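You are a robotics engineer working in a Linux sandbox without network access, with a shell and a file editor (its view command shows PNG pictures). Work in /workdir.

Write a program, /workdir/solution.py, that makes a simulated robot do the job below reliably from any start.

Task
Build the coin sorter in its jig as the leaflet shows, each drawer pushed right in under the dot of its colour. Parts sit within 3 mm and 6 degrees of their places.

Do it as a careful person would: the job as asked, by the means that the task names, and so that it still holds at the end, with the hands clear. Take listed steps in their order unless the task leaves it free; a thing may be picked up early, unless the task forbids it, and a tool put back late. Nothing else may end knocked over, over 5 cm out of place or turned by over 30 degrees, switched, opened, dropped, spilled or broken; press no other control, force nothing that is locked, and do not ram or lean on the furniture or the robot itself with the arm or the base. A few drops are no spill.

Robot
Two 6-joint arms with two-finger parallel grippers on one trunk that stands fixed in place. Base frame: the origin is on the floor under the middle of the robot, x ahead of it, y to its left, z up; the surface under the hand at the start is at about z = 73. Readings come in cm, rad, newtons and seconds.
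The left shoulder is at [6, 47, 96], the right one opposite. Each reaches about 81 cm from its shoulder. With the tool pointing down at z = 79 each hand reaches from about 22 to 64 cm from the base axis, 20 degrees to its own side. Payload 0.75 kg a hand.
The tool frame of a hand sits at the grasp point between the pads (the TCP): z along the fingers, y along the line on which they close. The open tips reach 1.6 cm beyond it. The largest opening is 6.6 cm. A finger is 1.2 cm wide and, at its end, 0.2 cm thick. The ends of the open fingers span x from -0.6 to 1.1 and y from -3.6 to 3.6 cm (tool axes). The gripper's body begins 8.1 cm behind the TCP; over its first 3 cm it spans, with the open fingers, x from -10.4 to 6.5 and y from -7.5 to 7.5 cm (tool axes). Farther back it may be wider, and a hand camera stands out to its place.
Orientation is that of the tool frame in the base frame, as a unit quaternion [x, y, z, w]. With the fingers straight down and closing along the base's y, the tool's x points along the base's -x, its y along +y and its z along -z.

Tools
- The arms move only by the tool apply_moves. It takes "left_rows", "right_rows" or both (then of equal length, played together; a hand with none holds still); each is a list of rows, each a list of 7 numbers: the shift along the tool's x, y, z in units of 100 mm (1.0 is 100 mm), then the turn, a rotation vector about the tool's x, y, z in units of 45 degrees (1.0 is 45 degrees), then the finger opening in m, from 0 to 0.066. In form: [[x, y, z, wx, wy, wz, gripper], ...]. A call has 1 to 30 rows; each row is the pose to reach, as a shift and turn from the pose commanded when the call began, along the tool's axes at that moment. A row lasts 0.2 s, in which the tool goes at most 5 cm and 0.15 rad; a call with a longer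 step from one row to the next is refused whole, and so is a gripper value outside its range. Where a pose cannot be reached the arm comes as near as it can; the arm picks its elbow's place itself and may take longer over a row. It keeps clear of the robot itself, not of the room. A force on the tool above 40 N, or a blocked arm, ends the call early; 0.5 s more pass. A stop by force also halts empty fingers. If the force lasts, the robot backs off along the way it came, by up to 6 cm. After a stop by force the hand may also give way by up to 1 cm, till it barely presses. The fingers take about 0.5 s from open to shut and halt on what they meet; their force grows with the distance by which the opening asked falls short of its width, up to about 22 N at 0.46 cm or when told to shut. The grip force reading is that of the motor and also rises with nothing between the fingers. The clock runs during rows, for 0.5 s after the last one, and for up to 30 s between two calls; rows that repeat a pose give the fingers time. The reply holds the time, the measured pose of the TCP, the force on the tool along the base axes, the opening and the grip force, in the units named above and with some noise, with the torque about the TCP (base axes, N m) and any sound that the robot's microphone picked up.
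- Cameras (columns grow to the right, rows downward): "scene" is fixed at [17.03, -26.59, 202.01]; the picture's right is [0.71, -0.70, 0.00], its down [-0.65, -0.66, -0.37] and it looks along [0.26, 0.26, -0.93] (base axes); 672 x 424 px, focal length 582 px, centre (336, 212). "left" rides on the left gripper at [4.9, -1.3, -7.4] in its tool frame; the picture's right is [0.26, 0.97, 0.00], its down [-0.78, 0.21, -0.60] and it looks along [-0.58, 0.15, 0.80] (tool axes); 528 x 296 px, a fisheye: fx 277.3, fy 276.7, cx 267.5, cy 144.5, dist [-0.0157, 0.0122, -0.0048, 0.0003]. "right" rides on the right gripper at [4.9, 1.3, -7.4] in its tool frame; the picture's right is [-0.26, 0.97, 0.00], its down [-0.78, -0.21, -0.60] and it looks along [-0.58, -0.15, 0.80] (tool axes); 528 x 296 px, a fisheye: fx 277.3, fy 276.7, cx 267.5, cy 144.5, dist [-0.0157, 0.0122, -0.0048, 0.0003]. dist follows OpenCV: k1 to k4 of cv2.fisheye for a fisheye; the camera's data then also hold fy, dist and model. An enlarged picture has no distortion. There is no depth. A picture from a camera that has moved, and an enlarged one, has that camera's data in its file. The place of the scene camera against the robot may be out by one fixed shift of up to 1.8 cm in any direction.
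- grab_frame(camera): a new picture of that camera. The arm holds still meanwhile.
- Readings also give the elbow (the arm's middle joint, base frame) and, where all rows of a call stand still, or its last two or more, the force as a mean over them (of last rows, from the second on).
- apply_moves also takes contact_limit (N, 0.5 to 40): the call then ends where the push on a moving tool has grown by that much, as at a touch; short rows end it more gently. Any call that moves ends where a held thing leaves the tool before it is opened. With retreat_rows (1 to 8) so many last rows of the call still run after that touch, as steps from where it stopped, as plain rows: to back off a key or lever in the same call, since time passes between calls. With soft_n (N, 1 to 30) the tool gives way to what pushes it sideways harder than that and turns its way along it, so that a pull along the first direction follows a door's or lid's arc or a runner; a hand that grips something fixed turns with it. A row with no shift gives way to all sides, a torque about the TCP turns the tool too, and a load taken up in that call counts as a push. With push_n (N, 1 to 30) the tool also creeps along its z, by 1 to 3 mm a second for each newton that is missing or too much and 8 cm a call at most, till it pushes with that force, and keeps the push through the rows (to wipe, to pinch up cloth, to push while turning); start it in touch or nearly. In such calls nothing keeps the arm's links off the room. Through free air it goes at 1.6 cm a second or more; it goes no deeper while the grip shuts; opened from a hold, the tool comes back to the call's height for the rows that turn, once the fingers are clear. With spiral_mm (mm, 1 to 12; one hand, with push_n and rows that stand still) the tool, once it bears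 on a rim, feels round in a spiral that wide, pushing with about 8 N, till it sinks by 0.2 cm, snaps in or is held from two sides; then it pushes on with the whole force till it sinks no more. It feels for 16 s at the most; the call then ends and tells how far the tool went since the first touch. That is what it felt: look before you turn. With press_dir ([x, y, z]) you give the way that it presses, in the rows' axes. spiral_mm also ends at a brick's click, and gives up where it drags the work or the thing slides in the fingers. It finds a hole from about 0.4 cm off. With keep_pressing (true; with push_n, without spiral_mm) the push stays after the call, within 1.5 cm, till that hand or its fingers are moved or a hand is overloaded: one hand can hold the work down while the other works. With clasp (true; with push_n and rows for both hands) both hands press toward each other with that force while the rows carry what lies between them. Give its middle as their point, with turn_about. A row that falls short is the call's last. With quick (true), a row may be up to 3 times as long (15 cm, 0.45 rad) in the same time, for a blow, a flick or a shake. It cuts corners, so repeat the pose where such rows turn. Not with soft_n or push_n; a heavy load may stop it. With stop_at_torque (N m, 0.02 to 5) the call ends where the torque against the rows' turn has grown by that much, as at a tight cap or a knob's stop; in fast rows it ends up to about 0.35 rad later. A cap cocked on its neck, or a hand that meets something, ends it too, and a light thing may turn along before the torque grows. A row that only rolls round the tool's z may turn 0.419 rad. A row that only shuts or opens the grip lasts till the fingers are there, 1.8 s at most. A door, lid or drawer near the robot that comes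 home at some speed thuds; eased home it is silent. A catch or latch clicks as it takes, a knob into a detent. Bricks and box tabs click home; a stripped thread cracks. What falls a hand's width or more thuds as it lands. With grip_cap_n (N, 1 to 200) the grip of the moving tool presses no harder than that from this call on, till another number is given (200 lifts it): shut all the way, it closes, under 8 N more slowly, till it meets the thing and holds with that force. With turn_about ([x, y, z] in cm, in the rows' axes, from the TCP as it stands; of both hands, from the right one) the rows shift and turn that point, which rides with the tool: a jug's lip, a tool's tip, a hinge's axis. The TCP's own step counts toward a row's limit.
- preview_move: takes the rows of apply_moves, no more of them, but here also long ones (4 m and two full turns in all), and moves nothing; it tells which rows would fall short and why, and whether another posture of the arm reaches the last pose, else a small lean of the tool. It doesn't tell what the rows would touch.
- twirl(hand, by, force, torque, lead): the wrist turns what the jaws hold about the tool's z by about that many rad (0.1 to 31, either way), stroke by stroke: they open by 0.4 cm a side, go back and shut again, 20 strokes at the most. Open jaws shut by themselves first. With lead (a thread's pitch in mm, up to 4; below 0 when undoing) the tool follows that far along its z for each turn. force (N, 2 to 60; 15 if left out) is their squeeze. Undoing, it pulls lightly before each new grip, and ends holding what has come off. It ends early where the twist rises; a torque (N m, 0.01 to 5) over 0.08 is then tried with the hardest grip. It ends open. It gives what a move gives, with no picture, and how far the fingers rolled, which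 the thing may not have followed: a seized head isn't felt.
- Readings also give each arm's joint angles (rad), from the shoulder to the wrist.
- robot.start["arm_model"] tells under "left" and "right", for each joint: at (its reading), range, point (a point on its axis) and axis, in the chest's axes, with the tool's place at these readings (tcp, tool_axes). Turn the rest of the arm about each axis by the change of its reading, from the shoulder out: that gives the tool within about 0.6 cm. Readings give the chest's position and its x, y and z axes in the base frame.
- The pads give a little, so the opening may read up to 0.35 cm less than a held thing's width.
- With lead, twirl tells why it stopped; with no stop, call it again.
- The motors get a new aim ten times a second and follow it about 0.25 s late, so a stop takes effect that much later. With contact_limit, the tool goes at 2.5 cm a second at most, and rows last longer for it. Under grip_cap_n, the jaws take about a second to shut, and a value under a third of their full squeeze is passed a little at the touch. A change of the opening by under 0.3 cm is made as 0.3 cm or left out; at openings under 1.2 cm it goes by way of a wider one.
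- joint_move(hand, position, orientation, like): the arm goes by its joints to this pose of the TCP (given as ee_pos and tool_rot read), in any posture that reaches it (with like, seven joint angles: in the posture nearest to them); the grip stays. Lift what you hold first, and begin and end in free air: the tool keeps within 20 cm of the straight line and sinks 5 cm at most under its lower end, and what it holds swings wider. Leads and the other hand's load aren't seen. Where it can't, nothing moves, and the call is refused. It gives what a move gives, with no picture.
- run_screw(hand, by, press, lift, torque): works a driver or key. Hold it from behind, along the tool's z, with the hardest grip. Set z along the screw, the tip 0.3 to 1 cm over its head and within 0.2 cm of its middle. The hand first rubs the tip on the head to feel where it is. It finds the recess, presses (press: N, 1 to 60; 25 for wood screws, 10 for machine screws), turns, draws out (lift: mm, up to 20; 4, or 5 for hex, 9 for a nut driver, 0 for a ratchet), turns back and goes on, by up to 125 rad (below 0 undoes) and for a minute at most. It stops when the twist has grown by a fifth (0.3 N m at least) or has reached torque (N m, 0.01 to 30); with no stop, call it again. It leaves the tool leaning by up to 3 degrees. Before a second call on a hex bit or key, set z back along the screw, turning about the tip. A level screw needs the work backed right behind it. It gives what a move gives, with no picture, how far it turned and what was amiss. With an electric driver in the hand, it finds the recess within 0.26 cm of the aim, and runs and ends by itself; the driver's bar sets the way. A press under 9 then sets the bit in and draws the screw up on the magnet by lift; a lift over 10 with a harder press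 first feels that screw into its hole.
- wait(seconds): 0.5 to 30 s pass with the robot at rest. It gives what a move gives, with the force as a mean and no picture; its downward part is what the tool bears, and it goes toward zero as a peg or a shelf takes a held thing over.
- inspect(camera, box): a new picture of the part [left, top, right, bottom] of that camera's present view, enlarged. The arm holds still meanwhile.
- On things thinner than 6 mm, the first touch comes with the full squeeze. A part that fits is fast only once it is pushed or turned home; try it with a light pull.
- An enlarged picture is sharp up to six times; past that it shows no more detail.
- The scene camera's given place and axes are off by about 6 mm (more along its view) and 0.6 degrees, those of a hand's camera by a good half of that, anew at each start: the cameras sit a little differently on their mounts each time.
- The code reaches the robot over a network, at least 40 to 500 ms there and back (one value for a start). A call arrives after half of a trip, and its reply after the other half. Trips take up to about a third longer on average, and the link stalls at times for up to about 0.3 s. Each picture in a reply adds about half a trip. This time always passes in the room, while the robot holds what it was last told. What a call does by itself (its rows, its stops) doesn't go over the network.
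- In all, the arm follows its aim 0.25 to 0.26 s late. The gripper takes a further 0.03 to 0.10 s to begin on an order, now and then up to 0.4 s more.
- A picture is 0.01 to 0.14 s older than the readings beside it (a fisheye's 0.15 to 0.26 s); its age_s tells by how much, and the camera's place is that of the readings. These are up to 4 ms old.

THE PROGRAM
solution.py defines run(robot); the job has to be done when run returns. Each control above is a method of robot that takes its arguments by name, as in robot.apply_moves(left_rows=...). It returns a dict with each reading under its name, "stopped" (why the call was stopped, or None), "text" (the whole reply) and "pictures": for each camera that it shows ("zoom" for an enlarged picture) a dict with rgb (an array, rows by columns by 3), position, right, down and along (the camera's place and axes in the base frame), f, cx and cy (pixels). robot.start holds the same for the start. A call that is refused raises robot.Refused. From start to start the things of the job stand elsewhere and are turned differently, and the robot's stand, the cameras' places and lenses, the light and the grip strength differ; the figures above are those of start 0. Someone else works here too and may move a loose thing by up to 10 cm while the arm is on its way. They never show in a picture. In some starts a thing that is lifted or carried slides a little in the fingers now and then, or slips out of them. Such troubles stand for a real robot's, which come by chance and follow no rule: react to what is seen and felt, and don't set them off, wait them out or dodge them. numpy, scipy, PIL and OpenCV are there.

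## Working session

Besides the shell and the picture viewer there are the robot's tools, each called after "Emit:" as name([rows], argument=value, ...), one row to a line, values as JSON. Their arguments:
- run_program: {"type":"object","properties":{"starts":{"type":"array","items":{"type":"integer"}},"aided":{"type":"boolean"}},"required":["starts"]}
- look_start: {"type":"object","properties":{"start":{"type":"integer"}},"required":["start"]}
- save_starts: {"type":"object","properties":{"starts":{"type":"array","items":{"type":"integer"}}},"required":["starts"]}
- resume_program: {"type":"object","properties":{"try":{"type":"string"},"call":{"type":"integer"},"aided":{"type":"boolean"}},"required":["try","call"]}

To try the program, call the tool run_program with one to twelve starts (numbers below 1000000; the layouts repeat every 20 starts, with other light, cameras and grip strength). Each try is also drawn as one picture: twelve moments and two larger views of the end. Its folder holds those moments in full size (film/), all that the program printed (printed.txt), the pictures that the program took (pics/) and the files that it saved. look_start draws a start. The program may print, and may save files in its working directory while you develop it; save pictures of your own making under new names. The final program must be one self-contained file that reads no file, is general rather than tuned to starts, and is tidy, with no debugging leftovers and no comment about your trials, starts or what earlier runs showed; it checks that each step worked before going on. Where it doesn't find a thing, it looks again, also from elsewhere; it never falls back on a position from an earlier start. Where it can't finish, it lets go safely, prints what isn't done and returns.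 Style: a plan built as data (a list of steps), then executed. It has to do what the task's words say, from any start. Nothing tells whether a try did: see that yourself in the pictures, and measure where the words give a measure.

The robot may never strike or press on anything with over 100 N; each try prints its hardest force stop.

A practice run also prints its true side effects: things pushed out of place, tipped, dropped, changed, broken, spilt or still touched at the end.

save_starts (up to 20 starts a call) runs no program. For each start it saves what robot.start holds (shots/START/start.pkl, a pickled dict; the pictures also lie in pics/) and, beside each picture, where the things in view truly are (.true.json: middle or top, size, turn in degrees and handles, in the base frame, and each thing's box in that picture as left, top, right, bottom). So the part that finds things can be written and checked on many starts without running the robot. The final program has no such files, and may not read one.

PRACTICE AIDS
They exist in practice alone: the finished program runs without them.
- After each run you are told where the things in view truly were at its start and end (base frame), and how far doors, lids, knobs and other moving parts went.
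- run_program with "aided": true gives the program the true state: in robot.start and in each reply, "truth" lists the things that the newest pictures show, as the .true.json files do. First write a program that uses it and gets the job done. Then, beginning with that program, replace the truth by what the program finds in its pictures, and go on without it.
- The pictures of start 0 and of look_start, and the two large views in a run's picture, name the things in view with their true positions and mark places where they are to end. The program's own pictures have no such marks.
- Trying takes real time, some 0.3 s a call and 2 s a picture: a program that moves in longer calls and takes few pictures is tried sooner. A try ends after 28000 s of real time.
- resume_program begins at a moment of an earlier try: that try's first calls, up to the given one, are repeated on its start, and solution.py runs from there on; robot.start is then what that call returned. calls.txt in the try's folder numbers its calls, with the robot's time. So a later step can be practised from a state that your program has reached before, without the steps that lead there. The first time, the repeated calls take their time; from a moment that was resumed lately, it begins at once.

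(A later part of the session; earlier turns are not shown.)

```bash
cd /workdir/dev; cat p3_arm.py p4_world.py
```

```text
# ---------------------------------------------------------------- arms

class Trouble(Exception):
    """A step did not go as planned."""


def pose_in(reply, side):
    T = np.eye(4)
    T[:3, :3] = Rotation.from_quat(reply[side + "_tool_rot"]).as_matrix()
    T[:3, 3] = reply[side + "_ee_pos"]
    return T


def camera_pose(picture):
    T = np.eye(4)
    T[:3, :3] = Rotation.from_matrix(np.array([picture[k] for k in ("right", "down", "along")]).T).as_matrix()
    T[:3, 3] = picture["position"]
    return T


class Chain:
    """The six joints of an arm, in the base frame."""
    USED = [0, 1, 3, 4, 5, 6]
    HAND, STRETCH = 20.0, 60.1  # wrist to grasp point; shoulder to wrist with a straight arm

    def __init__(self, start, side):
        model = start["arm_model"][side]
        chest = camera_pose(dict(zip(("right", "down", "along"), start["chest axes"]), position=start["chest position"]))
        self.zero, self.limits = (np.array(model[k])[self.USED] for k in ("at", "range"))
        self.points = carry(chest, np.array(model["point"])[self.USED])
        self.axes = unit(np.array(model["axis"])[self.USED]) @ chest[:3, :3].T
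        self.tool = chest @ camera_pose(dict(zip(("right", "down", "along"), model["tool_axes"]), position=model["tcp"]))
        self.shoulder = self.points[1]

    def forward(self, joints):
        """The tool's pose, and its rates per joint."""
        turns = Rotation.from_rotvec(self.axes * (joints - self.zero)[:, None]).as_matrix()
        R, shift, axes, points = np.eye(3), np.zeros(3), [], []
        for turn, point, axis in zip(turns, self.points, self.axes):
            axes.append(R @ axis)
            points.append(R @ point + shift)
            R = R @ turn
            shift = points[-1] - R @ point
        T = np.eye(4)
        T[:3, :3], T[:3, 3] = R @ self.tool[:3, :3], R @ self.tool[:3, 3] + shift
        return T, np.hstack([np.cross(axes, T[:3, 3] - np.array(points)), axes]).T

    def stretch(self, T):
        return norm(T[:3, 3] - self.HAND * T[:3, 2] - self.shoulder)

    def posture(self, goal):
        """The joints for a pose with the elbow up and the hand bent down; None where there are none."""
        wrist = goal[:3, 3] - self.HAND * goal[:3, 2] - self.shoulder
        ahead = np.cross(self.axes[1], Z)
        waist = self.zero[0] + self.axes[0, 2] * math.atan2(np.cross(ahead, wrist)[2], ahead @ wrist)
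        joints = np.array([waist, 0.5, 1.3, 0, 1.2, 0])
        T, rates = self.forward(joints)
        joints[5] = turn_of(goal @ inv(T)) @ rates[3:, 5]
        joints = self.solve(goal, joints)
        if joints is None:
            return None
        if joints[4] < 0:
            joints[3:] = joints[3] + math.pi, -joints[4], joints[5] + math.pi
        return (joints + math.pi) % (2 * math.pi) - math.pi

    def solve(self, goal, joints):
        """The joints for a pose, from joints near them; None where there are none."""
        if self.stretch(goal) > self.STRETCH - 0.15:
            return None
        for _ in range(40):
            T, rates = self.forward(joints)
            step = np.linalg.solve(rates.T @ rates + 1e-5 * np.eye(6), rates.T @ gap(goal, T))
            joints = joints + step * min(1, 0.3 / (abs(step).max() + 1e-9))
            if abs(step).max() < 1e-3:
                return joints
        return None

    def margin(self, joints):
        return min((joints - self.limits[:, 0]).min(), (self.limits[:, 1] - joints).min())


class Arm:
    """One arm. Its poses are those of the true tool in the mat's frame."""
    # How far the command has to lead each joint before it turns backward or forward (rad).
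    LEAD = np.array([[-.0025, -.025, -.005, -.002, -.002, -.002], [.0025, .007, .005, .002, .002, .002]])
    STIFFNESS = np.array([280, 185, 215, 70, 130, 60]) * 100.0  # N cm per rad

    def __init__(self, robot, side):
        self.robot, self.side = robot, side
        self.chain = Chain(robot.start, side)
        self.base = np.eye(4)           # the base in the mat's frame
        self.offsets = np.zeros(6)      # what the joints truly are beyond their readings
        self.residue = np.zeros(6)      # the nudge that these two left unexplained at the last look
        self.doubt = np.diag(np.array([2, 2, 1.2, .01, .01, .04] + [.01, .01, .015, .035, .035, .035]) ** 2)
        self.mount = np.eye(4)          # the correction of the camera's place on the hand
        self.gains, self.looks = np.ones(3), 0
        self.held, self.hold, self.held_width = None, None, 0.0
        self.opening = robot.start[side + "_width"]
        self.lead, self.load = self.LEAD.mean(0), np.zeros(6)
        self.note(robot.start)
        self.lens = inv(self.read) @ camera_pose(robot.start["pictures"][side])

    def note(self, reply):
        self.read = pose_in(reply, self.side)
        self.width, self.force = reply[self.side + "_width"], np.array(reply[self.side + "_wrist_force"])
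        joints = np.array(reply[self.side + "_joint angles"])[Chain.USED]
        finer = self.chain.solve(self.read, joints)
        self.joints = joints if finer is None or abs(finer - joints).max() > 0.02 else finer

    def tool_at(self, joints):
        return nudged(self.base @ self.chain.forward(joints + self.offsets)[0], self.residue)

    @property
    def tool(self):
        return self.tool_at(self.joints)

    @property
    def shoulder(self):
        return carry(self.base, self.chain.shoulder)

    def learn(self, tool):
        """Takes in that the tool was seen at this pose."""
        self.residue, self.looks = np.zeros(6), self.looks + 1
        rates = np.kron(np.eye(2), self.base[:3, :3]) @ self.chain.forward(self.joints + self.offsets)[1]
        swing = np.cross(np.eye(3), self.tool[:3, 3] - self.base[:3, 3]).T
        rates = np.hstack([np.block([[np.eye(3), swing], [np.zeros((3, 3)), np.eye(3)]]), rates])
        noise = inv(stiffness_of(0.12, 0.35))
        gain = self.doubt @ rates.T @ inv(rates @ self.doubt @ rates.T + noise)
        step = gain @ gap(tool, self.tool)
        self.doubt = self.doubt - gain @ rates @ self.doubt + 1e-7 * np.eye(12)
        self.base, self.offsets = nudged(self.base, step[:6]), self.offsets + step[6:]
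        self.residue = gap(tool, self.tool)

    def joints_for(self, tool, near=None):
        """The readings at which the tool has this pose; None where it is out of reach."""
        T = inv(self.base) @ nudged(tool, -self.residue)
        joints = self.chain.posture(T) if near is None else self.chain.solve(T, near + self.offsets)
        return joints - self.offsets if joints is not None and self.chain.margin(joints - self.offsets) > 0 else None

    def spare(self, tool):
        """How much reach is left at this pose (cm); below 0 where the arm can't take it."""
        spare = Chain.STRETCH - self.chain.stretch(inv(self.base) @ tool)
        joints = self.joints_for(tool)
        return min(spare, -0.1 if joints is None else 40 * self.chain.margin(joints))

    def route(self, stops):
        """Joint angles along a way by the joints through the stops; None where one is out of reach."""
        way = [self.joints]
        for stop in stops:
            start, end = way[-1], self.joints_for(stop)
            if end is None:
                return None
            step = gap(self.tool_at(end), self.tool_at(start))
            count = math.ceil(max(norm(step[:3]) / 2.5, norm(step[3:]) / 0.1, abs(end - start).max() / 0.15, 1))
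            way += [start + (end - start) * k / count for k in range(1, count + 1)] + [end]
        return way[1:-1]

    def move(self, goal, pace=3.0, push=(0, 0, 0), rows=1):
        """Goes straight to the goal, and leans on what it meets there with the force push."""
        start, way = self.tool, [self.joints]
        step = gap(goal, start)
        count = math.ceil(max(norm(step[:3]) / pace, norm(step[3:]) / 0.05, rows))
        for k in range(1, count + 1):
            way.append(self.joints_for(nudged(start, step * k / count), way[-1]))
            if way[-1] is None:
                raise Trouble(f"the {self.side} arm can't reach that far")
        self.follow(way[1:], push)

    def follow(self, way, push=(0, 0, 0)):
        """Moves through the joint angles, with the lead that friction and the push call for."""
        load = self.chain.forward(way[-1])[1][:3].T @ self.base[:3, :3].T @ push / self.STIFFNESS
        start, lead, aims = self.joints, np.clip(self.lead, *self.LEAD), []
        before = start + self.load
        for k, joints in enumerate(way, 1):
            aim = joints + self.load + (load - self.load) * k / len(way)
            turning = np.clip((aim - before) / 0.001, -1, 1)
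            lead = lead + abs(turning) * (np.where(turning > 0, self.LEAD[1], self.LEAD[0]) - lead)
            aims.append(aim + lead)
            before = aim
        self.play(aims, 1)
        self.lead, self.load = self.lead + self.load - load, load
        if not load.any():
            followed = (self.joints - start) * np.sign(turning) > 0.004
            self.lead = np.clip(np.where(followed, lead, self.lead), *self.LEAD)

    def play(self, aims, rest):
        """Sends joint aims as rows, in as few calls as they fit in."""
        last = self.chain.forward(self.joints + self.lead + self.load)[0]
        poses = [last]
        for aim in aims:
            step = gap(self.chain.forward(aim)[0], poses[-1])
            count = math.ceil(max(norm(step[:3]) / 4.5, norm(step[3:]) / 0.14, 1e-6))
            poses += [nudged(poses[-1], step * k / count) for k in range(1, count + 1)]
        poses = poses[1:] + poses[-1:] * rest
        while poses:
            steps = [inv(last) @ T for T in poses[:30]]
            rows = [[*map(float, T[:3, 3] / 10), *map(float, turn_of(T) / (45 * DEG)), self.opening / 100]
                    for T in steps]
            reply = self.robot.apply_moves(**{self.side + "_rows": rows})
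            last, poses = poses[len(rows) - 1], [] if reply["stopped"] else poses[30:]
        self.note(reply)
        self.lead = aims[-1] - self.joints - self.load
        if reply["stopped"]:
            self.lead, self.load = self.LEAD.mean(0), np.zeros(6)
        if self.held and self.width < self.held_width / 2:
            part, self.held = self.held, None
            part.T = None
            raise Trouble(f"the {part.name} slipped out of the fingers")
        if reply["stopped"]:
            raise Trouble(f"the {self.side} arm was stopped: {reply['stopped']}")

    def grip(self, opening):
        self.opening = opening
        self.play([self.joints + self.lead + self.load], 3)

    def settle(self, goal, point=(0, 0, 0), within=0.1, tries=5):
        """Moves till the given point of the tool is at its goal; height counts less."""
        for _ in range(tries):
            miss = carry(goal, point) - carry(self.tool, point)
            if norm(miss * (1, 1, 0.3)) < within and norm(gap(goal, self.tool)[3:]) < 0.5 * DEG:
                return
            self.move(goal, pace=1.5)


# ---------------------------------------------------------------- what the robot knows

FINGERS = {side: Shape(*finger_solids(side)) for side in (1, -1)}
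PALM = Shape(plate(rect(-10.4, 6.5, -7.5, 7.5), 2, -11.1, -8.1, BLACK), plate(rect(-4, 4, -4, 4), 2, -24, -11.1, BLACK))
WALL, RACK, CHUTE = Shape(*wall_solids()), Shape(*rack_solids()), Shape(*chute_solids())
DOWN = pose(turn=(0, math.pi, 0))
HALF_TURN = pose(turn=Z * math.pi)


def hand(position, pitch=0.0, yaw=0.0):
    """A tool pose that leans from straight down toward +x by pitch, and is then turned by yaw (degrees)."""
    return pose(position, Z * yaw * DEG) @ pose(turn=-Y * pitch * DEG) @ DOWN


def raised(T, by):
    return pose(Z * by) @ T


def backed(tool, by):
    return tool @ pose(-Z * by)


def find_mat(view, centre, span, step):
    """Where the view shows the mat with the plinth on it: how well they fit there, and their pose."""
    green = flat(lattice(np.linspace(-15, 15, 11), np.linspace(-31, 31, 21)), 2, 0)
    green = green[(abs(carry(inv(JIG_ON_MAT), green)[:, :2]) > (6, 11)).any(1)]
    blue = carry(JIG_ON_MAT, flat(lattice(np.linspace(-5.2, 4, 6), np.linspace(-10.2, 10.2, 11)), 2, DECK))
    return best_places(lambda places: view.cover(view.like(MAT), green, places)
                       + view.cover(view.like(BLUE), blue, places), centre, span, step)[0]


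class Part(Body):
    """A loose piece of the kit. Its pose is None while its place is not known; its seat is set once it is built in."""

    def __init__(self, name, shape, colours, rests):
        super().__init__(name, shape, None)
        self.colours, self.rests = colours, rests
        self.seat = self.home = None


class World:
    """The things on the mat as last seen, and the looks that keep them up to date."""

    def __init__(self, robot):
        self.robot = robot
        self.arms = [Arm(robot, side) for side in ("left", "right")]
        self.mat = Body("mat", Shape(*mat_solids()), np.eye(4))
        self.plinth = Body("plinth", Shape(*plinth_solids()), JIG_ON_MAT)
        self.fixtures = [self.mat, self.plinth, Body("jig", Shape(*jig_solids()), JIG_ON_MAT)]
        self.chute = Part("chute", CHUTE, (CARD, RAMP), [np.eye(4)])
        self.walls = [Part("wall", WALL, (CARD, FLUTE), [np.eye(4)]) for _ in SLOTS]
        self.drawers = {colour: Part(name + " drawer", Shape(*drawer_solids(colour)), (colour,), [np.eye(4)])
                        for colour, name in ((RED, "red"), (YELLOW, "yellow"), (WHITE, "white"))}
        self.parts = [self.chute, *self.drawers.values(), *self.walls]

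    def holder(self, part):
        return next((arm for arm in self.arms if arm.held is part), None)

    def fingers(self, arm, tool):
        return [Body("finger", shape, tool @ pose(Y * side * arm.width / 2)) for side, shape in FINGERS.items()]

    def bodies(self):
        """All whose place is known, with what the hands carry brought up to date."""
        for arm in self.arms:
            if arm.held:
                arm.held.T = arm.tool @ arm.hold
        return self.fixtures + [part for part in self.parts if part.T is not None]

    def ride(self, view, looker):
        """The bodies in a view, with the looker's fingers and load placed by the view's camera."""
        bodies, view.hands = self.bodies(), []
        for arm in self.arms:
            tool = view.T @ inv(view.on_hand) if arm is looker else arm.tool
            view.hands += self.fingers(arm, tool)
            if arm.held:
                arm.held.T = tool @ arm.hold
        return bodies

    def picture(self, arm, target, radius):
        """An undistorted view of the ball round the target."""
        way = carry(inv(arm.tool @ arm.lens), target)
        lens = self.robot.start["pictures"][arm.side]
        height, width = lens["rgb"].shape[:2]
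        u, v = (lens["cx"], lens["cy"]) + lens["f"] * math.atan2(math.hypot(*way[:2]), way[2]) * unit(way[:2])
        half = min(lens["f"] * math.atan2(radius, norm(way)), width / 2 - 2)
        u, v = np.clip(u, half, width - 1 - half), np.clip(v, 8, height - 9)
        box = [u - half, v - min(v, height - 1 - v, half), u + half, v + min(v, height - 1 - v, half)]
        picture = self.robot.inspect(camera=arm.side, box=[int(k) for k in box])["pictures"]["zoom"]
        on_hand = arm.mount @ inv(arm.read) @ camera_pose(picture)
        view = View(picture, arm.tool @ on_hand, arm.gains)
        view.on_hand = on_hand
        view.balance(self.ride(view, arm))
        return view

    def register(self, arm, view, doubt, unsure=()):
        """Fits the view's camera to the things at rest, and learns from it where the hand truly is."""
        landmarks = [body for body in self.bodies() if body not in unsure and not self.holder(body)]
        reaches = [reach for reach in (30, 14, 7, 4) if reach < max(40 * doubt, 10)]
        view.fit = fit_camera(view, lambda: self.ride(view, arm), landmarks, doubt, 3 * doubt, reaches)
        return view

    def look(self, arm, target, radius, unsure=()):
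        view = self.picture(arm, target, radius)
        prior = view.T
        for doubt in (0.4, 1.0):
            view.T = prior
            if self.register(arm, view, doubt, unsure).fit.share > 0.6 and view.fit.count > 80:
                arm.learn(view.T @ inv(view.on_hand))
                break
            print("POOR LOOK", view.fit, view.fit.grid)  #D
        else:
            view.T = prior
        view.balance(self.ride(view, arm))
        arm.gains = view.gains
        return view

    def locate(self, picture):
        """Places the robot against the mat by a picture of the scene camera."""
        level = pose(-Z * (TABLE + BOARD))
        view = View(picture, level @ camera_pose(picture), np.ones(3))
        view.balance()
        fit, T = find_mat(view, (55, 0, 0), (30, 45, 80 * DEG), (3, 3, 10 * DEG))
        for arm in self.arms:
            arm.base = inv(T) @ level
        return fit

    def overview(self, arm):
        """A wide view of the mat that doesn't count on the hand being just where it is thought to be; None if it fails."""
        view = self.picture(arm, (-2, arm.tool[1, 3], 0), 34)
        if not arm.looks:
            view.balance()
            T = find_mat(view, (0, 0, 0), (9, 9, 12 * DEG), (1.5, 1.5, 4 * DEG))[1]
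            view.T, arm.base = inv(T) @ view.T, inv(T) @ arm.base
            view.balance(self.ride(view, arm))
        self.register(arm, view, 1.5, [part for part in self.parts if part.seat is None])
        print("overview", arm.side, view.fit, view.fit.grid, view.gains, view.f)  #D
        if view.fit.share < 0.5 or view.fit.grid.share < 0.7:
            return None
        arm.learn(view.T @ inv(view.on_hand))
        view.balance(self.ride(view, arm))
        arm.gains = view.gains
        return view

    def backdrops(self, part, views):
        """What each view should show without the part."""
        return [view.render([body for body in self.bodies() if body is not part]) for view in views]

    def measure(self, part, views, shift, turn, reaches=(14, 7, 4), backdrops=None):
        """Fits a part to the views, from where it is thought to be."""
        fit = fit_body(views, backdrops or self.backdrops(part, views), [part], stiffness_of(shift, turn), reaches)
        if self.holder(part):
            self.holder(part).hold = inv(self.holder(part).tool) @ part.T
        return fit

    def weigh(self, part, views, backdrops, reaches):
        """Fits a resting part; tells how much of the views it then explains, 0 if they don't show it there."""
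        fit = self.measure(part, views, (0.5, 0.5, 0.03), (0.3, 0.3, 6), reaches, backdrops)
        gained = []
        for view, backdrop in zip(views, backdrops):
            _, material, number = view.render([part], backdrop)
            gained.append((view.agreement(material) - view.agreement(backdrop[1]))[number == 0])
        gained = np.concatenate(gained)
        print("   ", part.name, fit, int(gained.sum()), round(gained.sum() / max(1, len(gained)), 2), P(part.T))  #D
        return gained.sum() * fit.share if fit.share > 0.4 and gained.sum() > 0.2 * len(gained) else 0

    def guesses(self, part, views, backdrops):
        """The likeliest poses of a part, by its colours where nothing known explains them."""
        gains = [1.5 * np.max([view.like(colour) for colour in part.colours], 0) - view.agreement(backdrop[1]) - 0.5
                 for view, backdrop in zip(views, backdrops)]
        gains = [(gain + cv2.dilate(gain, np.ones((5, 5), np.uint8))) / 2 for gain in gains]
        cloud = np.random.default_rng(0).permutation(part.shape.cloud)[:150]

        def total(points, places):
            return sum(view.cover(gain, points, places, backdrop[0])
                       for view, gain, backdrop in zip(views, gains, backdrops))

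        def score(points, places):
            scores = total(points[:8], places)
            worth = scores > 0.2
            if worth.any():
                scores[worth] = total(points, places[worth])
            return scores

        found = [(fit, T @ rest) for rest in part.rests for fit, T in best_places(
            lambda places: score(carry(rest, cloud), places), (-3, 0, 0), (19, 36, math.pi), (0.8, 0.8, 15 * DEG), 5)]
        found.sort(key=lambda guess: -guess[0])
        return [T for fit, T in found[:4] if fit > max(0.2, 0.7 * found[0][0])]

    def find(self, part, views):
        """Searches the views for a part. Its pose stays None if they don't show it."""
        backdrops = self.backdrops(part, views)
        best, most = None, 0
        guesses = self.guesses(part, views, backdrops)
        for part.T in guesses + [T @ HALF_TURN for T in guesses[:1]]:
            weight = self.weigh(part, views, backdrops, (7, 4))
            if weight > most:
                best, most = part.T, weight
        part.T = best

    def calibrate(self, arm):
        """Learns from the fingers in its picture how the camera sits on the hand."""
        view = self.picture(arm, carry(arm.tool, (0, 0, 0)), 4.5)
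        fingers, view.hands = self.fingers(arm, arm.tool), []
        before = fingers[0].T
        across = stiffness_of((0.3, 0.3, 0.02), 0.03, view.T[:3, :3])
        fit = fit_body([view], [view.render(self.bodies())], fingers, across, (40, 20, 10, 5))
        if fit.share > 0.4:
            true = fingers[0].T @ inv(before) @ arm.tool
            arm.mount = inv(true) @ arm.tool @ arm.mount
            arm.learn(true)
        print("calibrate", arm.side, fit, arm.mount[:3, 3]); show(self, view, "fingers", fingers)  #D

    def cloud(self, arm, width):
        """Points on a hand and its load, in the tool's frame."""
        points = [PALM.cloud[::4]] + [shape.cloud[::2] + Y * side * width / 2 for side, shape in FINGERS.items()]
        return np.vstack(points + ([carry(arm.hold, arm.held.shape.cloud[::2])] if arm.held else []))

    def room(self, arm, tools, width=None, ignore=()):
        """The least distance from the hand and its load to other things, over these tool poses."""
        own = self.cloud(arm, arm.width if width is None else width)
        points = np.vstack([carry(tool, own) for tool in tools])
        things = [carry(body.T, body.shape.cloud) for body in self.bodies()[1:]
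                  if not self.holder(body) and body not in ignore]
        things += [carry(other.tool, self.cloud(other, other.width)) for other in self.arms
                   if other is not arm and other not in ignore]
        apart = cKDTree(np.vstack(things)).query(points, distance_upper_bound=4)[0].min()
        behind = (17 + 0.25 * points[:, 2] - points[:, 0]).min()  # the leaflet leans back from the board's far edge
        return min(apart, points[:, 2].min(), behind, 4)
```

```bash
cd /workdir/dev; cat p5_steps.py
```

```text
# ---------------------------------------------------------------- handling

class Grasp:
    """A tool pose on a part, the opening to come with, and the part's width between the fingers."""

    def __init__(self, tool, opening, size):
        self.tool, self.opening, self.size = tool, opening, size


TIPS = Z * 1.5
WALL_GRASPS = [Grasp(turn @ hand((-2.4, 0, 5.6), 57), 2.4, 0.5) for turn in (np.eye(4), HALF_TURN)]
CHUTE_GRASPS = [Grasp(hand((0, 6, 6), 55, -90) @ pose(TIPS, X * skew * DEG) @ pose(-TIPS), 6.6, 4.0)
                for skew in (0, 5, -5, 7, -7, 9, -9)]
DRAWER_GRASPS = [Grasp(hand((-2.6, 0, 2.3), pitch), 6.6, 5.1) for pitch in (45, 50, 40, 35, 25)]


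class Hands:
    """Getting about, taking, handing over and letting go."""

    def __init__(self, robot):
        self.world = World(robot)

    def other(self, arm):
        return next(other for other in self.world.arms if other is not arm)

    def side(self, arm):
        """1 for the arm on the side of the chute's high end, -1 for the other."""
        return np.sign(arm.shoulder[1] - self.other(arm).shoulder[1])

    def travel(self, arm, goal):
        """Goes to the goal by the lowest way that keeps clear of things."""
        arm.residue, routes = np.zeros(6), [[goal]]
        for lift in (0, 3, 6, 10, 14, 18):
            level = max(arm.tool[2, 3], goal[2, 3]) + lift
            routes.append([raised(T, level - T[2, 3]) for T in (arm.tool, goal) if level > T[2, 3] + 0.5] + [goal])
        width = max(arm.width, arm.opening)
        enough = min(2.0, *(self.world.room(arm, [T], width) for T in (arm.tool, goal))) - 0.2
        best, most = None, -math.inf
        for way in filter(None, map(arm.route, routes)):
            room = self.world.room(arm, [arm.tool_at(joints) for joints in way], width)
            if room > most:
                best, most = way, room
            if room >= enough:
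                break
        if most < min(enough, 0.5):
            raise Trouble(f"the {arm.side} arm has no clear way")
        arm.follow(best)
        if norm(gap(goal, arm.tool)[:3]) > 3:
            raise Trouble(f"the {arm.side} arm fell short")

    def park(self, arm):
        home = arm.base @ pose(arm.chain.shoulder + (26, 0, 4)) @ hand((0, 0, 0), 15)
        if norm(gap(home, arm.tool)[:3]) > 6:
            self.travel(arm, home)

    def watch(self, arm, target):
        """Brings the free hand to where it sees the target from its own side."""
        options = [hand(target + carry(pose(turn=Z * yaw * DEG), (-away, 0, up)), 40, yaw)
                   for away, up in ((16, 11), (20, 13), (25, 15)) for yaw in -self.side(arm) * np.array([50, 35, 65])]
        for tool in options:
            if arm.spare(tool) > 1 and self.world.room(arm, [tool], 2.0) > 3:
                arm.opening = 2.0
                self.travel(arm, tool)
                return True
        return False

    def reach(self, arm, T, grasp):
        """How much reach the arm has to spare for this grasp of a part at T."""
        return min(arm.spare(tool) for tool in (T @ grasp.tool, backed(T @ grasp.tool, 6)))

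    def choose(self, part, grasps, seats):
        """The arm and grasp for a part: the first that leaves enough to spare, if it can be also at a seat."""
        def worth(arm, grasp):
            tools = [backed(part.T @ grasp.tool, back) for back in (0, 3, 6)]
            here = self.reach(arm, part.T, grasp)
            if here < 0.5:
                return -10
            room = self.world.room(arm, tools, grasp.opening, [part, self.other(arm)])
            there = max(self.reach(arm, seat, grasp) for seat in seats)
            return -10 if room < 0.3 else min(here, 2) + min(room, 0.6) * 2 + np.clip(there, 0, 2)

        options = [(arm, grasp) for grasp in grasps for arm in self.world.arms]
        worths = [round(worth(*option), 1) for option in options]
        if max(worths) < 0:
            raise Trouble(f"the {part.name} lies where no hand can take it")
        return options[int(np.argmax(worths))]

    def take(self, part, grasps, seats):
        """Picks the part up, after a close look at it."""
        world = self.world
        arm, grasp = self.choose(part, grasps, seats)
        self.park(self.other(arm))
        arm.opening = grasp.opening
        self.travel(arm, raised(backed(part.T @ grasp.tool, 6), 1))
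        view = world.look(arm, carry(part.T @ grasp.tool, (0, 0, 0)) * (1, 1, 0.3), 16, unsure=[part])
        seen = world.weigh(part, [view], world.backdrops(part, [view]), (14, 7, 4))
        print("take", part.name, arm.side, grasps.index(grasp), view.fit, view.fit.grid, G(arm.residue)); show(world, view, "take")  #D
        if not seen:
            part.T = None
            raise Trouble(f"the {part.name} is no longer where it was")
        part.home = part.T
        self.close_on(arm, part, grasp)
        arm.move(raised(arm.tool, 3), pace=1)
        return arm

    def close_on(self, arm, part, grasp):
        goal = part.T @ grasp.tool
        arm.settle(backed(goal, 5), within=0.15)
        arm.move(goal, pace=1.2)
        arm.settle(goal, within=0.15)
        arm.grip(0)
        print("grip", arm.width, P(inv(goal) @ arm.tool))  #D
        if not 0.85 * grasp.size - 0.2 < arm.width < grasp.size + 0.3:
            arm.grip(grasp.opening)
            arm.move(backed(arm.tool, 5), pace=1.5)
            raise Trouble(f"the fingers missed the {part.name}")
        arm.held, arm.hold, arm.held_width = part, inv(arm.tool) @ part.T, arm.width

    def see_held(self, arm, point, radius, helped=False):
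        """Measures how the part sits in the hand, with the other hand's camera too if that is to help."""
        world, part = self.world, arm.held
        target = carry(arm.tool @ arm.hold, point)
        views = [world.look(arm, target, radius)]
        if helped:
            views.append(world.look(self.other(arm), target, 14))
        before, backdrops = arm.hold, world.backdrops(part, views)
        fit = world.measure(part, views, 0.2, 2, backdrops=backdrops)
        print("held", [(v.fit, v.fit.grid) for v in views], G(arm.residue), fit, "slid", P(inv(before) @ arm.hold), "at", P(part.T))  #D
        if fit.share < 0.5:
            first = arm.hold
            part.T = arm.tool @ before
            wider = world.measure(part, views, 0.6, 8, (40, 20, 10, 5), backdrops)
            print("  wider", wider, "slid", P(inv(before) @ arm.hold))  #D
            if wider.count < 1.15 * fit.count:
                arm.hold = first
        for view in views: show(world, view, "held")  #D
        return arm.tool @ arm.hold

    def let_go(self, arm, opening, back=5):
        arm.move(arm.tool)
        self.world.bodies()
        arm.held = None
        arm.grip(opening)
        arm.move(backed(arm.tool, back), pace=1.5)

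    def hand_over(self, giver):
        """Passes a wall to the other hand, in the air before the plinth."""
        world, wall, taker = self.world, giver.held, self.other(giver)
        toward, middle = taker.shoulder - giver.shoulder, (taker.shoulder + giver.shoulder) / 2
        meet = pose((-11, middle[1] / 2, 7), Z * math.atan2(toward[1], toward[0]))
        self.travel(giver, meet @ inv(giver.hold))
        self.see_held(giver, (0, 0, 2), 14)
        grasp = Grasp(WALL_GRASPS[1].tool, 3.5, 0.5)
        taker.opening = grasp.opening
        self.travel(taker, backed(wall.T @ grasp.tool, 8))
        world.look(taker, carry(wall.T, (0, 0, -2)), 25)
        taker.settle(backed(wall.T @ grasp.tool, 4), within=0.15)
        view = world.look(taker, carry(wall.T, (0, 0, 2)), 10)
        before = wall.T  #D
        fit = world.measure(wall, [view], 0.2, 1)
        print("taker", view.fit, view.fit.grid, G(taker.residue), fit, P(inv(before) @ wall.T)); show(world, view, "taker")  #D
        self.close_on(taker, wall, grasp)
        self.let_go(giver, 3.5, 8)
        self.face(taker)
        self.park(giver)
        return taker

    def face(self, arm):
        """A wall is the same both ways round: counts it as held from its front."""
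        if inv(arm.hold)[0, 2] < 0:
            arm.hold = arm.hold @ HALF_TURN


# ---------------------------------------------------------------- the steps

class Builder(Hands):
    def set_up(self):
        """Finds the mat, and learns each hand's place against it."""
        world = self.world
        world.locate(world.robot.grab_frame(camera="scene")["pictures"]["scene"])
        self.survey()

    def survey(self):
        """Looks over the mat with both hands, and finds the parts whose places are not known or no longer hold."""
        world, views = self.world, []
        for arm in world.arms:
            if arm.held:
                continue
            self.park(self.other(arm))
            arm.opening, fresh = 2.0, not arm.looks
            for out in (8, 22):
                stations = (hand((-6.5, self.side(arm) * (out + more), 25), 25) for more in range(0, 30, 2))
                self.travel(arm, next(tool for tool in stations if arm.spare(tool) > 1.5))
                views += filter(None, [world.overview(arm)])
            if fresh and arm.looks:
                world.calibrate(arm)
        loose = [part for part in world.parts if part.seat is None and not world.holder(part)]
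        for part in loose:
            if part.T is not None and not world.weigh(part, views, world.backdrops(part, views), (7, 4)):
                part.T = None
        for part in loose:
            if part.T is None:
                world.find(part, views)
                if part in world.walls and part.T is not None and part.home is None:
                    part.home = part.T
                    world.fixtures.append(Body("rack", RACK, part.T))
        print("SURVEY", [(p.name, None if p.T is None else P(p.T)) for p in loose])  #D
        for view in views: show(world, view, "overview")  #D

    def fit_wall(self, place):
        """Stands a wall in the slot at this place along the plinth."""
        world = self.world
        seat = world.plinth.T @ pose((0, place, DECK - TAB))
        arm = next((arm for arm in world.arms if arm.held), None)
        if not arm:
            loose = [wall for wall in world.walls if wall.seat is None and wall.T is not None]
            if not loose:
                raise Trouble("no wall is to be seen")
            arm = self.take(min(loose, key=lambda wall: norm(wall.T[:2, 3])), WALL_GRASPS, [seat, seat @ HALF_TURN])
            self.face(arm)
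        if min(arm.spare(raised(seat, up) @ inv(arm.hold)) for up in (0, 4)) < 2:
            arm = self.hand_over(arm)
        wall, helped = arm.held, False
        self.travel(arm, raised(seat, 3.5) @ inv(arm.hold))
        self.see_held(arm, (-1, 0, 1), 9)
        for attempt in range(4):
            self.slot_in(arm, seat, helped)
            off = inv(seat) @ self.see_held(arm, (-1, 0, 2), 7, helped)
            print("RESULT wall", arm.side, attempt, P(off))  #D
            if off[2, 3] < 0.55 and abs(off[1, 3]) < 0.15:
                break
            arm.move(raised(arm.tool, 1.5), pace=0.7)
            helped = helped or self.watch(self.other(arm), carry(seat, (0, 0, 5)))
        else:
            raise Trouble("the wall does not go into its slot")
        self.let_go(arm, 2.8)
        self.confirm(wall, seat, [world.look(arm, carry(seat, (0, 0, 3)), 10, unsure=[wall])])

    def slot_in(self, arm, seat, helped):
        """Leans the held wall, draws its low edge into the slot, and stands it up."""
        side, start, lean = self.side(arm), -0.35, 16

        def at(across, height, lean):
            return seat @ pose((0, side * across, height), -X * side * lean * DEG) @ inv(arm.hold)

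        def now():
            return (inv(seat) @ arm.tool @ arm.hold)[1:3, 3] * (side, 1)

        def push(across, down):
            return seat[:3, :3] @ (0, side * across, -down)

        def tell(tag): print("     ", tag, P(inv(seat) @ arm.tool @ arm.hold), arm.force)  #D
        arm.move(at(start, 2.2, lean), pace=1)
        self.see_held(arm, (-1, 0, 1), 8, helped)
        arm.settle(at(start, 1.6, lean), arm.hold[:3, 3])
        tell("hover")  #D
        arm.move(at(start, TAB, lean), push=push(0, 5), rows=3)
        tell("touch")  #D
        arm.move(at(0.1, TAB - 0.2, lean), push=push(5, 5), rows=8)
        tell("swept")  #D
        arm.move(at(*now(), lean / 2), push=push(1.5, 6), rows=4)
        tell("upright")  #D
        for _ in range(4):
            across, height = now()
            arm.move(at(across / 2, max(height - 0.3, 0), 0), push=push(0, 6), rows=3)
            tell("down")  #D
            if now()[1] > height - 0.1 or now()[1] < 0.1:
                break

    def confirm(self, part, seat, views):
        """Counts the part as built in if the views show it in its seat."""
        part.T = seat
        fit = self.world.measure(part, views, 0.2, 2)
        off = gap(part.T, seat)
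        print("CONFIRM", part.name, [v.fit for v in views], fit, G(off))  #D
        for view in views: show(self.world, view, "placed")  #D
        if fit.share < 0.4 or abs(off[:3]).max() > 0.45 or norm(off[3:]) > 4 * DEG:
            raise Trouble(f"the {part.name} does not sit in its place")
        part.T = part.seat = seat

    def fit_chute(self):
        """Lowers the chute into the walls' notches."""
        world, chute = self.world, self.world.chute
        seat = world.plinth.T @ pose(Z * (DECK - TAB + NOTCH_FLOOR - NOTCH_DEPTH))
        arm = world.holder(chute) or self.take(chute, CHUTE_GRASPS, [seat])
        helper = self.other(arm)
        self.see_held(arm, (0, 10, 1), 25)
        self.travel(arm, raised(seat, 4.5) @ inv(arm.hold))
        helper.opening = 6.6
        self.travel(helper, hand((-11, self.side(helper) * 4, 11), 60))
        for attempt in range(4):
            self.see_held(arm, (0, 3, -2), 25, helped=True)
            arm.settle(raised(seat, 3.1) @ inv(arm.hold), arm.hold[:3, 3])
            for height in (2.3, 1.6, 0.8, 0, 0):
                arm.move(raised(seat, height) @ inv(arm.hold), push=(0, 0, -2), rows=3)
                print("      down", P(inv(seat) @ arm.tool @ arm.hold), arm.force)  #D
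                if (inv(seat) @ arm.tool @ arm.hold)[2, 3] > height + 0.7:
                    break
            off = inv(seat) @ self.see_held(arm, (0, 3, -2), 25, helped=True)
            print("RESULT chute", attempt, P(off))  #D
            if carry(off, [(0, end, 0) for end in SLOTS])[:, 2].max() < 0.5:
                break
            arm.move(raised(arm.tool, 4 - off[2, 3]), pace=0.7)
        else:
            raise Trouble("the chute does not go into the notches")
        self.let_go(arm, 6.6, 7)
        self.confirm(chute, seat, [world.look(each, carry(seat, (0, 3, -2)), 20, [chute]) for each in (arm, helper)])

    def fit_drawer(self, colour):
        """Starts a drawer into the bay under its dot, and pushes it home."""
        world, drawer = self.world, self.world.drawers[colour]
        bay = world.plinth.T @ pose((0, DOTS[colour][0], DECK))
        if drawer.T is None or world.holder(drawer) or norm(gap(bay @ pose(-X * 2), drawer.T)[:3] / (4, 1, 1)) > 1:
            arm = world.holder(drawer) or self.take(drawer, DRAWER_GRASPS, [bay @ pose(-X * 4)])
            self.start_drawer(arm, bay)
        self.push_home(drawer, bay)

    def start_drawer(self, arm, bay):
        """Brings one rear corner into the bay, slides the other off the wall's edge, and straightens the drawer."""
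        side, helped = -self.side(arm), False

        def at(ahead, across, height, yaw):
            rear = bay @ pose((ahead, side * across, height), Z * side * yaw * DEG)
            return rear @ pose(turn=Y * 3 * DEG) @ pose(-X * 4) @ inv(arm.hold)

        def ahead():
            return carry(inv(bay) @ arm.tool @ arm.hold, X * 4)[0]

        def push(ahead, across):
            return bay[:3, :3] @ (ahead, side * across, 0)

        def tell(tag): print("     ", tag, P(inv(bay) @ arm.tool @ arm.hold @ pose(X * 4)), arm.force)  #D
        self.travel(arm, at(-7.5, 0, 1.2, 8))
        for attempt in range(4):
            self.see_held(arm, (0, 0, 2), 20, helped)
            arm.settle(at(-5.3, 0.3, 0.6, 8), carry(arm.hold, X * 4))
            tell("hover")  #D
            arm.move(at(-4.1, 0.3, 0.5, 8), push=push(2, 0), rows=3)
            tell("touch")  #D
            arm.move(at(-3.8, -0.1, 0.5, 8), push=push(2, -2), rows=6)
            tell("swept")  #D
            arm.move(at(-3.0, 0, 0.3, 2), push=push(1, 0), rows=5)
            tell("turned")  #D
            if ahead() > -3.5:
                arm.move(at(-2.5, 0, 0.1, 0), rows=3)
                tell("lowered")  #D
                arm.move(at(-1.4, 0, 0.05, 0), push=push(2, 0), rows=3)
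                tell("under")  #D
            if ahead() > -1.8:
                arm.move(at(0, 0, 0.05, 0), push=push(2, 0), rows=3)
                tell("in")  #D
                self.see_held(arm, (0, 0, 2), 20)
            print("RESULT drawer", attempt, ahead())  #D
            if ahead() > -0.6:
                return self.let_go(arm, 6.6, 4)
            arm.move(at(-6.5, 0, 0.6, 0), pace=1)
            helped = helped or self.watch(self.other(arm), carry(bay, (-9, 0, 2)))
        raise Trouble(f"the {arm.held.name} does not go into its bay")

    def push_home(self, drawer, bay):
        """Pushes a drawer in till it meets the rail, with a finger on each side of the knob."""
        world, seat = self.world, bay @ pose(X * (RAIL - 4))

        def tips(ahead, height):
            return bay @ hand((ahead, 0, height), 48) @ pose(-TIPS)

        def front():
            view = world.look(arm, carry(drawer.T, (-4, 0, 2)), 12, unsure=[drawer])
            fit = world.measure(drawer, [view], (0.4, 0.1, 0.2), 2)
            print("front", view.fit, fit, P(inv(bay) @ drawer.T)); show(world, view, "front")  #D
            return carry(inv(bay) @ drawer.T, -X * 4), fit

        arm = min(world.arms, key=lambda arm: (-min(arm.spare(tips(RAIL - 8, 1)), 1.5), norm(arm.tool[:2, 3])))
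        self.park(self.other(arm))
        arm.opening = 2.6
        drawer.T = bay @ pose(X * (inv(bay) @ drawer.T)[0, 3])
        self.travel(arm, tips((inv(bay) @ drawer.T)[0, 3] - 7, 3))
        ahead = front()[0][0]
        for force in (3, 5, 8):
            arm.settle(tips(ahead - 1.8, 1.6), TIPS)
            arm.move(tips(RAIL - 8.8, 1.4), pace=0.6)
            for _ in range(2):
                arm.move(tips(RAIL - 8, 0.9), push=bay[:3, :3] @ (force, 0, -1), rows=4)
                print("      push", carry(inv(bay) @ arm.tool, TIPS), arm.force)  #D
            arm.move(tips(RAIL - 12.5, 2.5), pace=1.2)
            drawer.T = seat
            (ahead, _, height), fit = front()
            if fit.share > 0.4 and ahead > RAIL - 8.2 and height < 0.2:
                drawer.T = drawer.seat = seat
                return
        raise Trouble(f"the {drawer.name} does not go home")

    def finish(self):
        for arm in self.world.arms:
            self.park(arm)

    def recover(self):
        """Lifts the hands clear after a trouble, and looks at everything anew."""
        for arm in self.world.arms:
            if not arm.held:
                arm.grip(max(arm.opening, 2.0))
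            if arm.tool[2, 3] < 18:
                arm.move(raised(backed(arm.tool, 2), 2), pace=1)
        if not any(arm.held for arm in self.world.arms):
            self.survey()


PLAN = [
    ("find the kit", Builder.set_up, ()),
    *[(f"stand wall {count} in its slot", Builder.fit_wall, (place,)) for count, place in enumerate(sorted(SLOTS), 1)],
    ("set the chute into the notches", Builder.fit_chute, ()),
    ("push in the red drawer", Builder.fit_drawer, (RED,)),
    ("push in the yellow drawer", Builder.fit_drawer, (YELLOW,)),
    ("push in the white drawer", Builder.fit_drawer, (WHITE,)),
    ("clear the hands", Builder.finish, ()),
]


def run(robot):
    builder = Builder(robot)
    for done, (name, action, arguments) in enumerate(PLAN):
        print("STEP", name)  #D
        for attempt in range(4):
            try:
                if attempt:
                    builder.recover()
                action(builder, *arguments)
                break
            except (Trouble, robot.Refused) as trouble:
                print(f"{name}: {trouble}")
        else:
            print("Not done: " + "; ".join(step[0] for step in PLAN[done:]))
            return
    print("The coin sorter is built.")
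```

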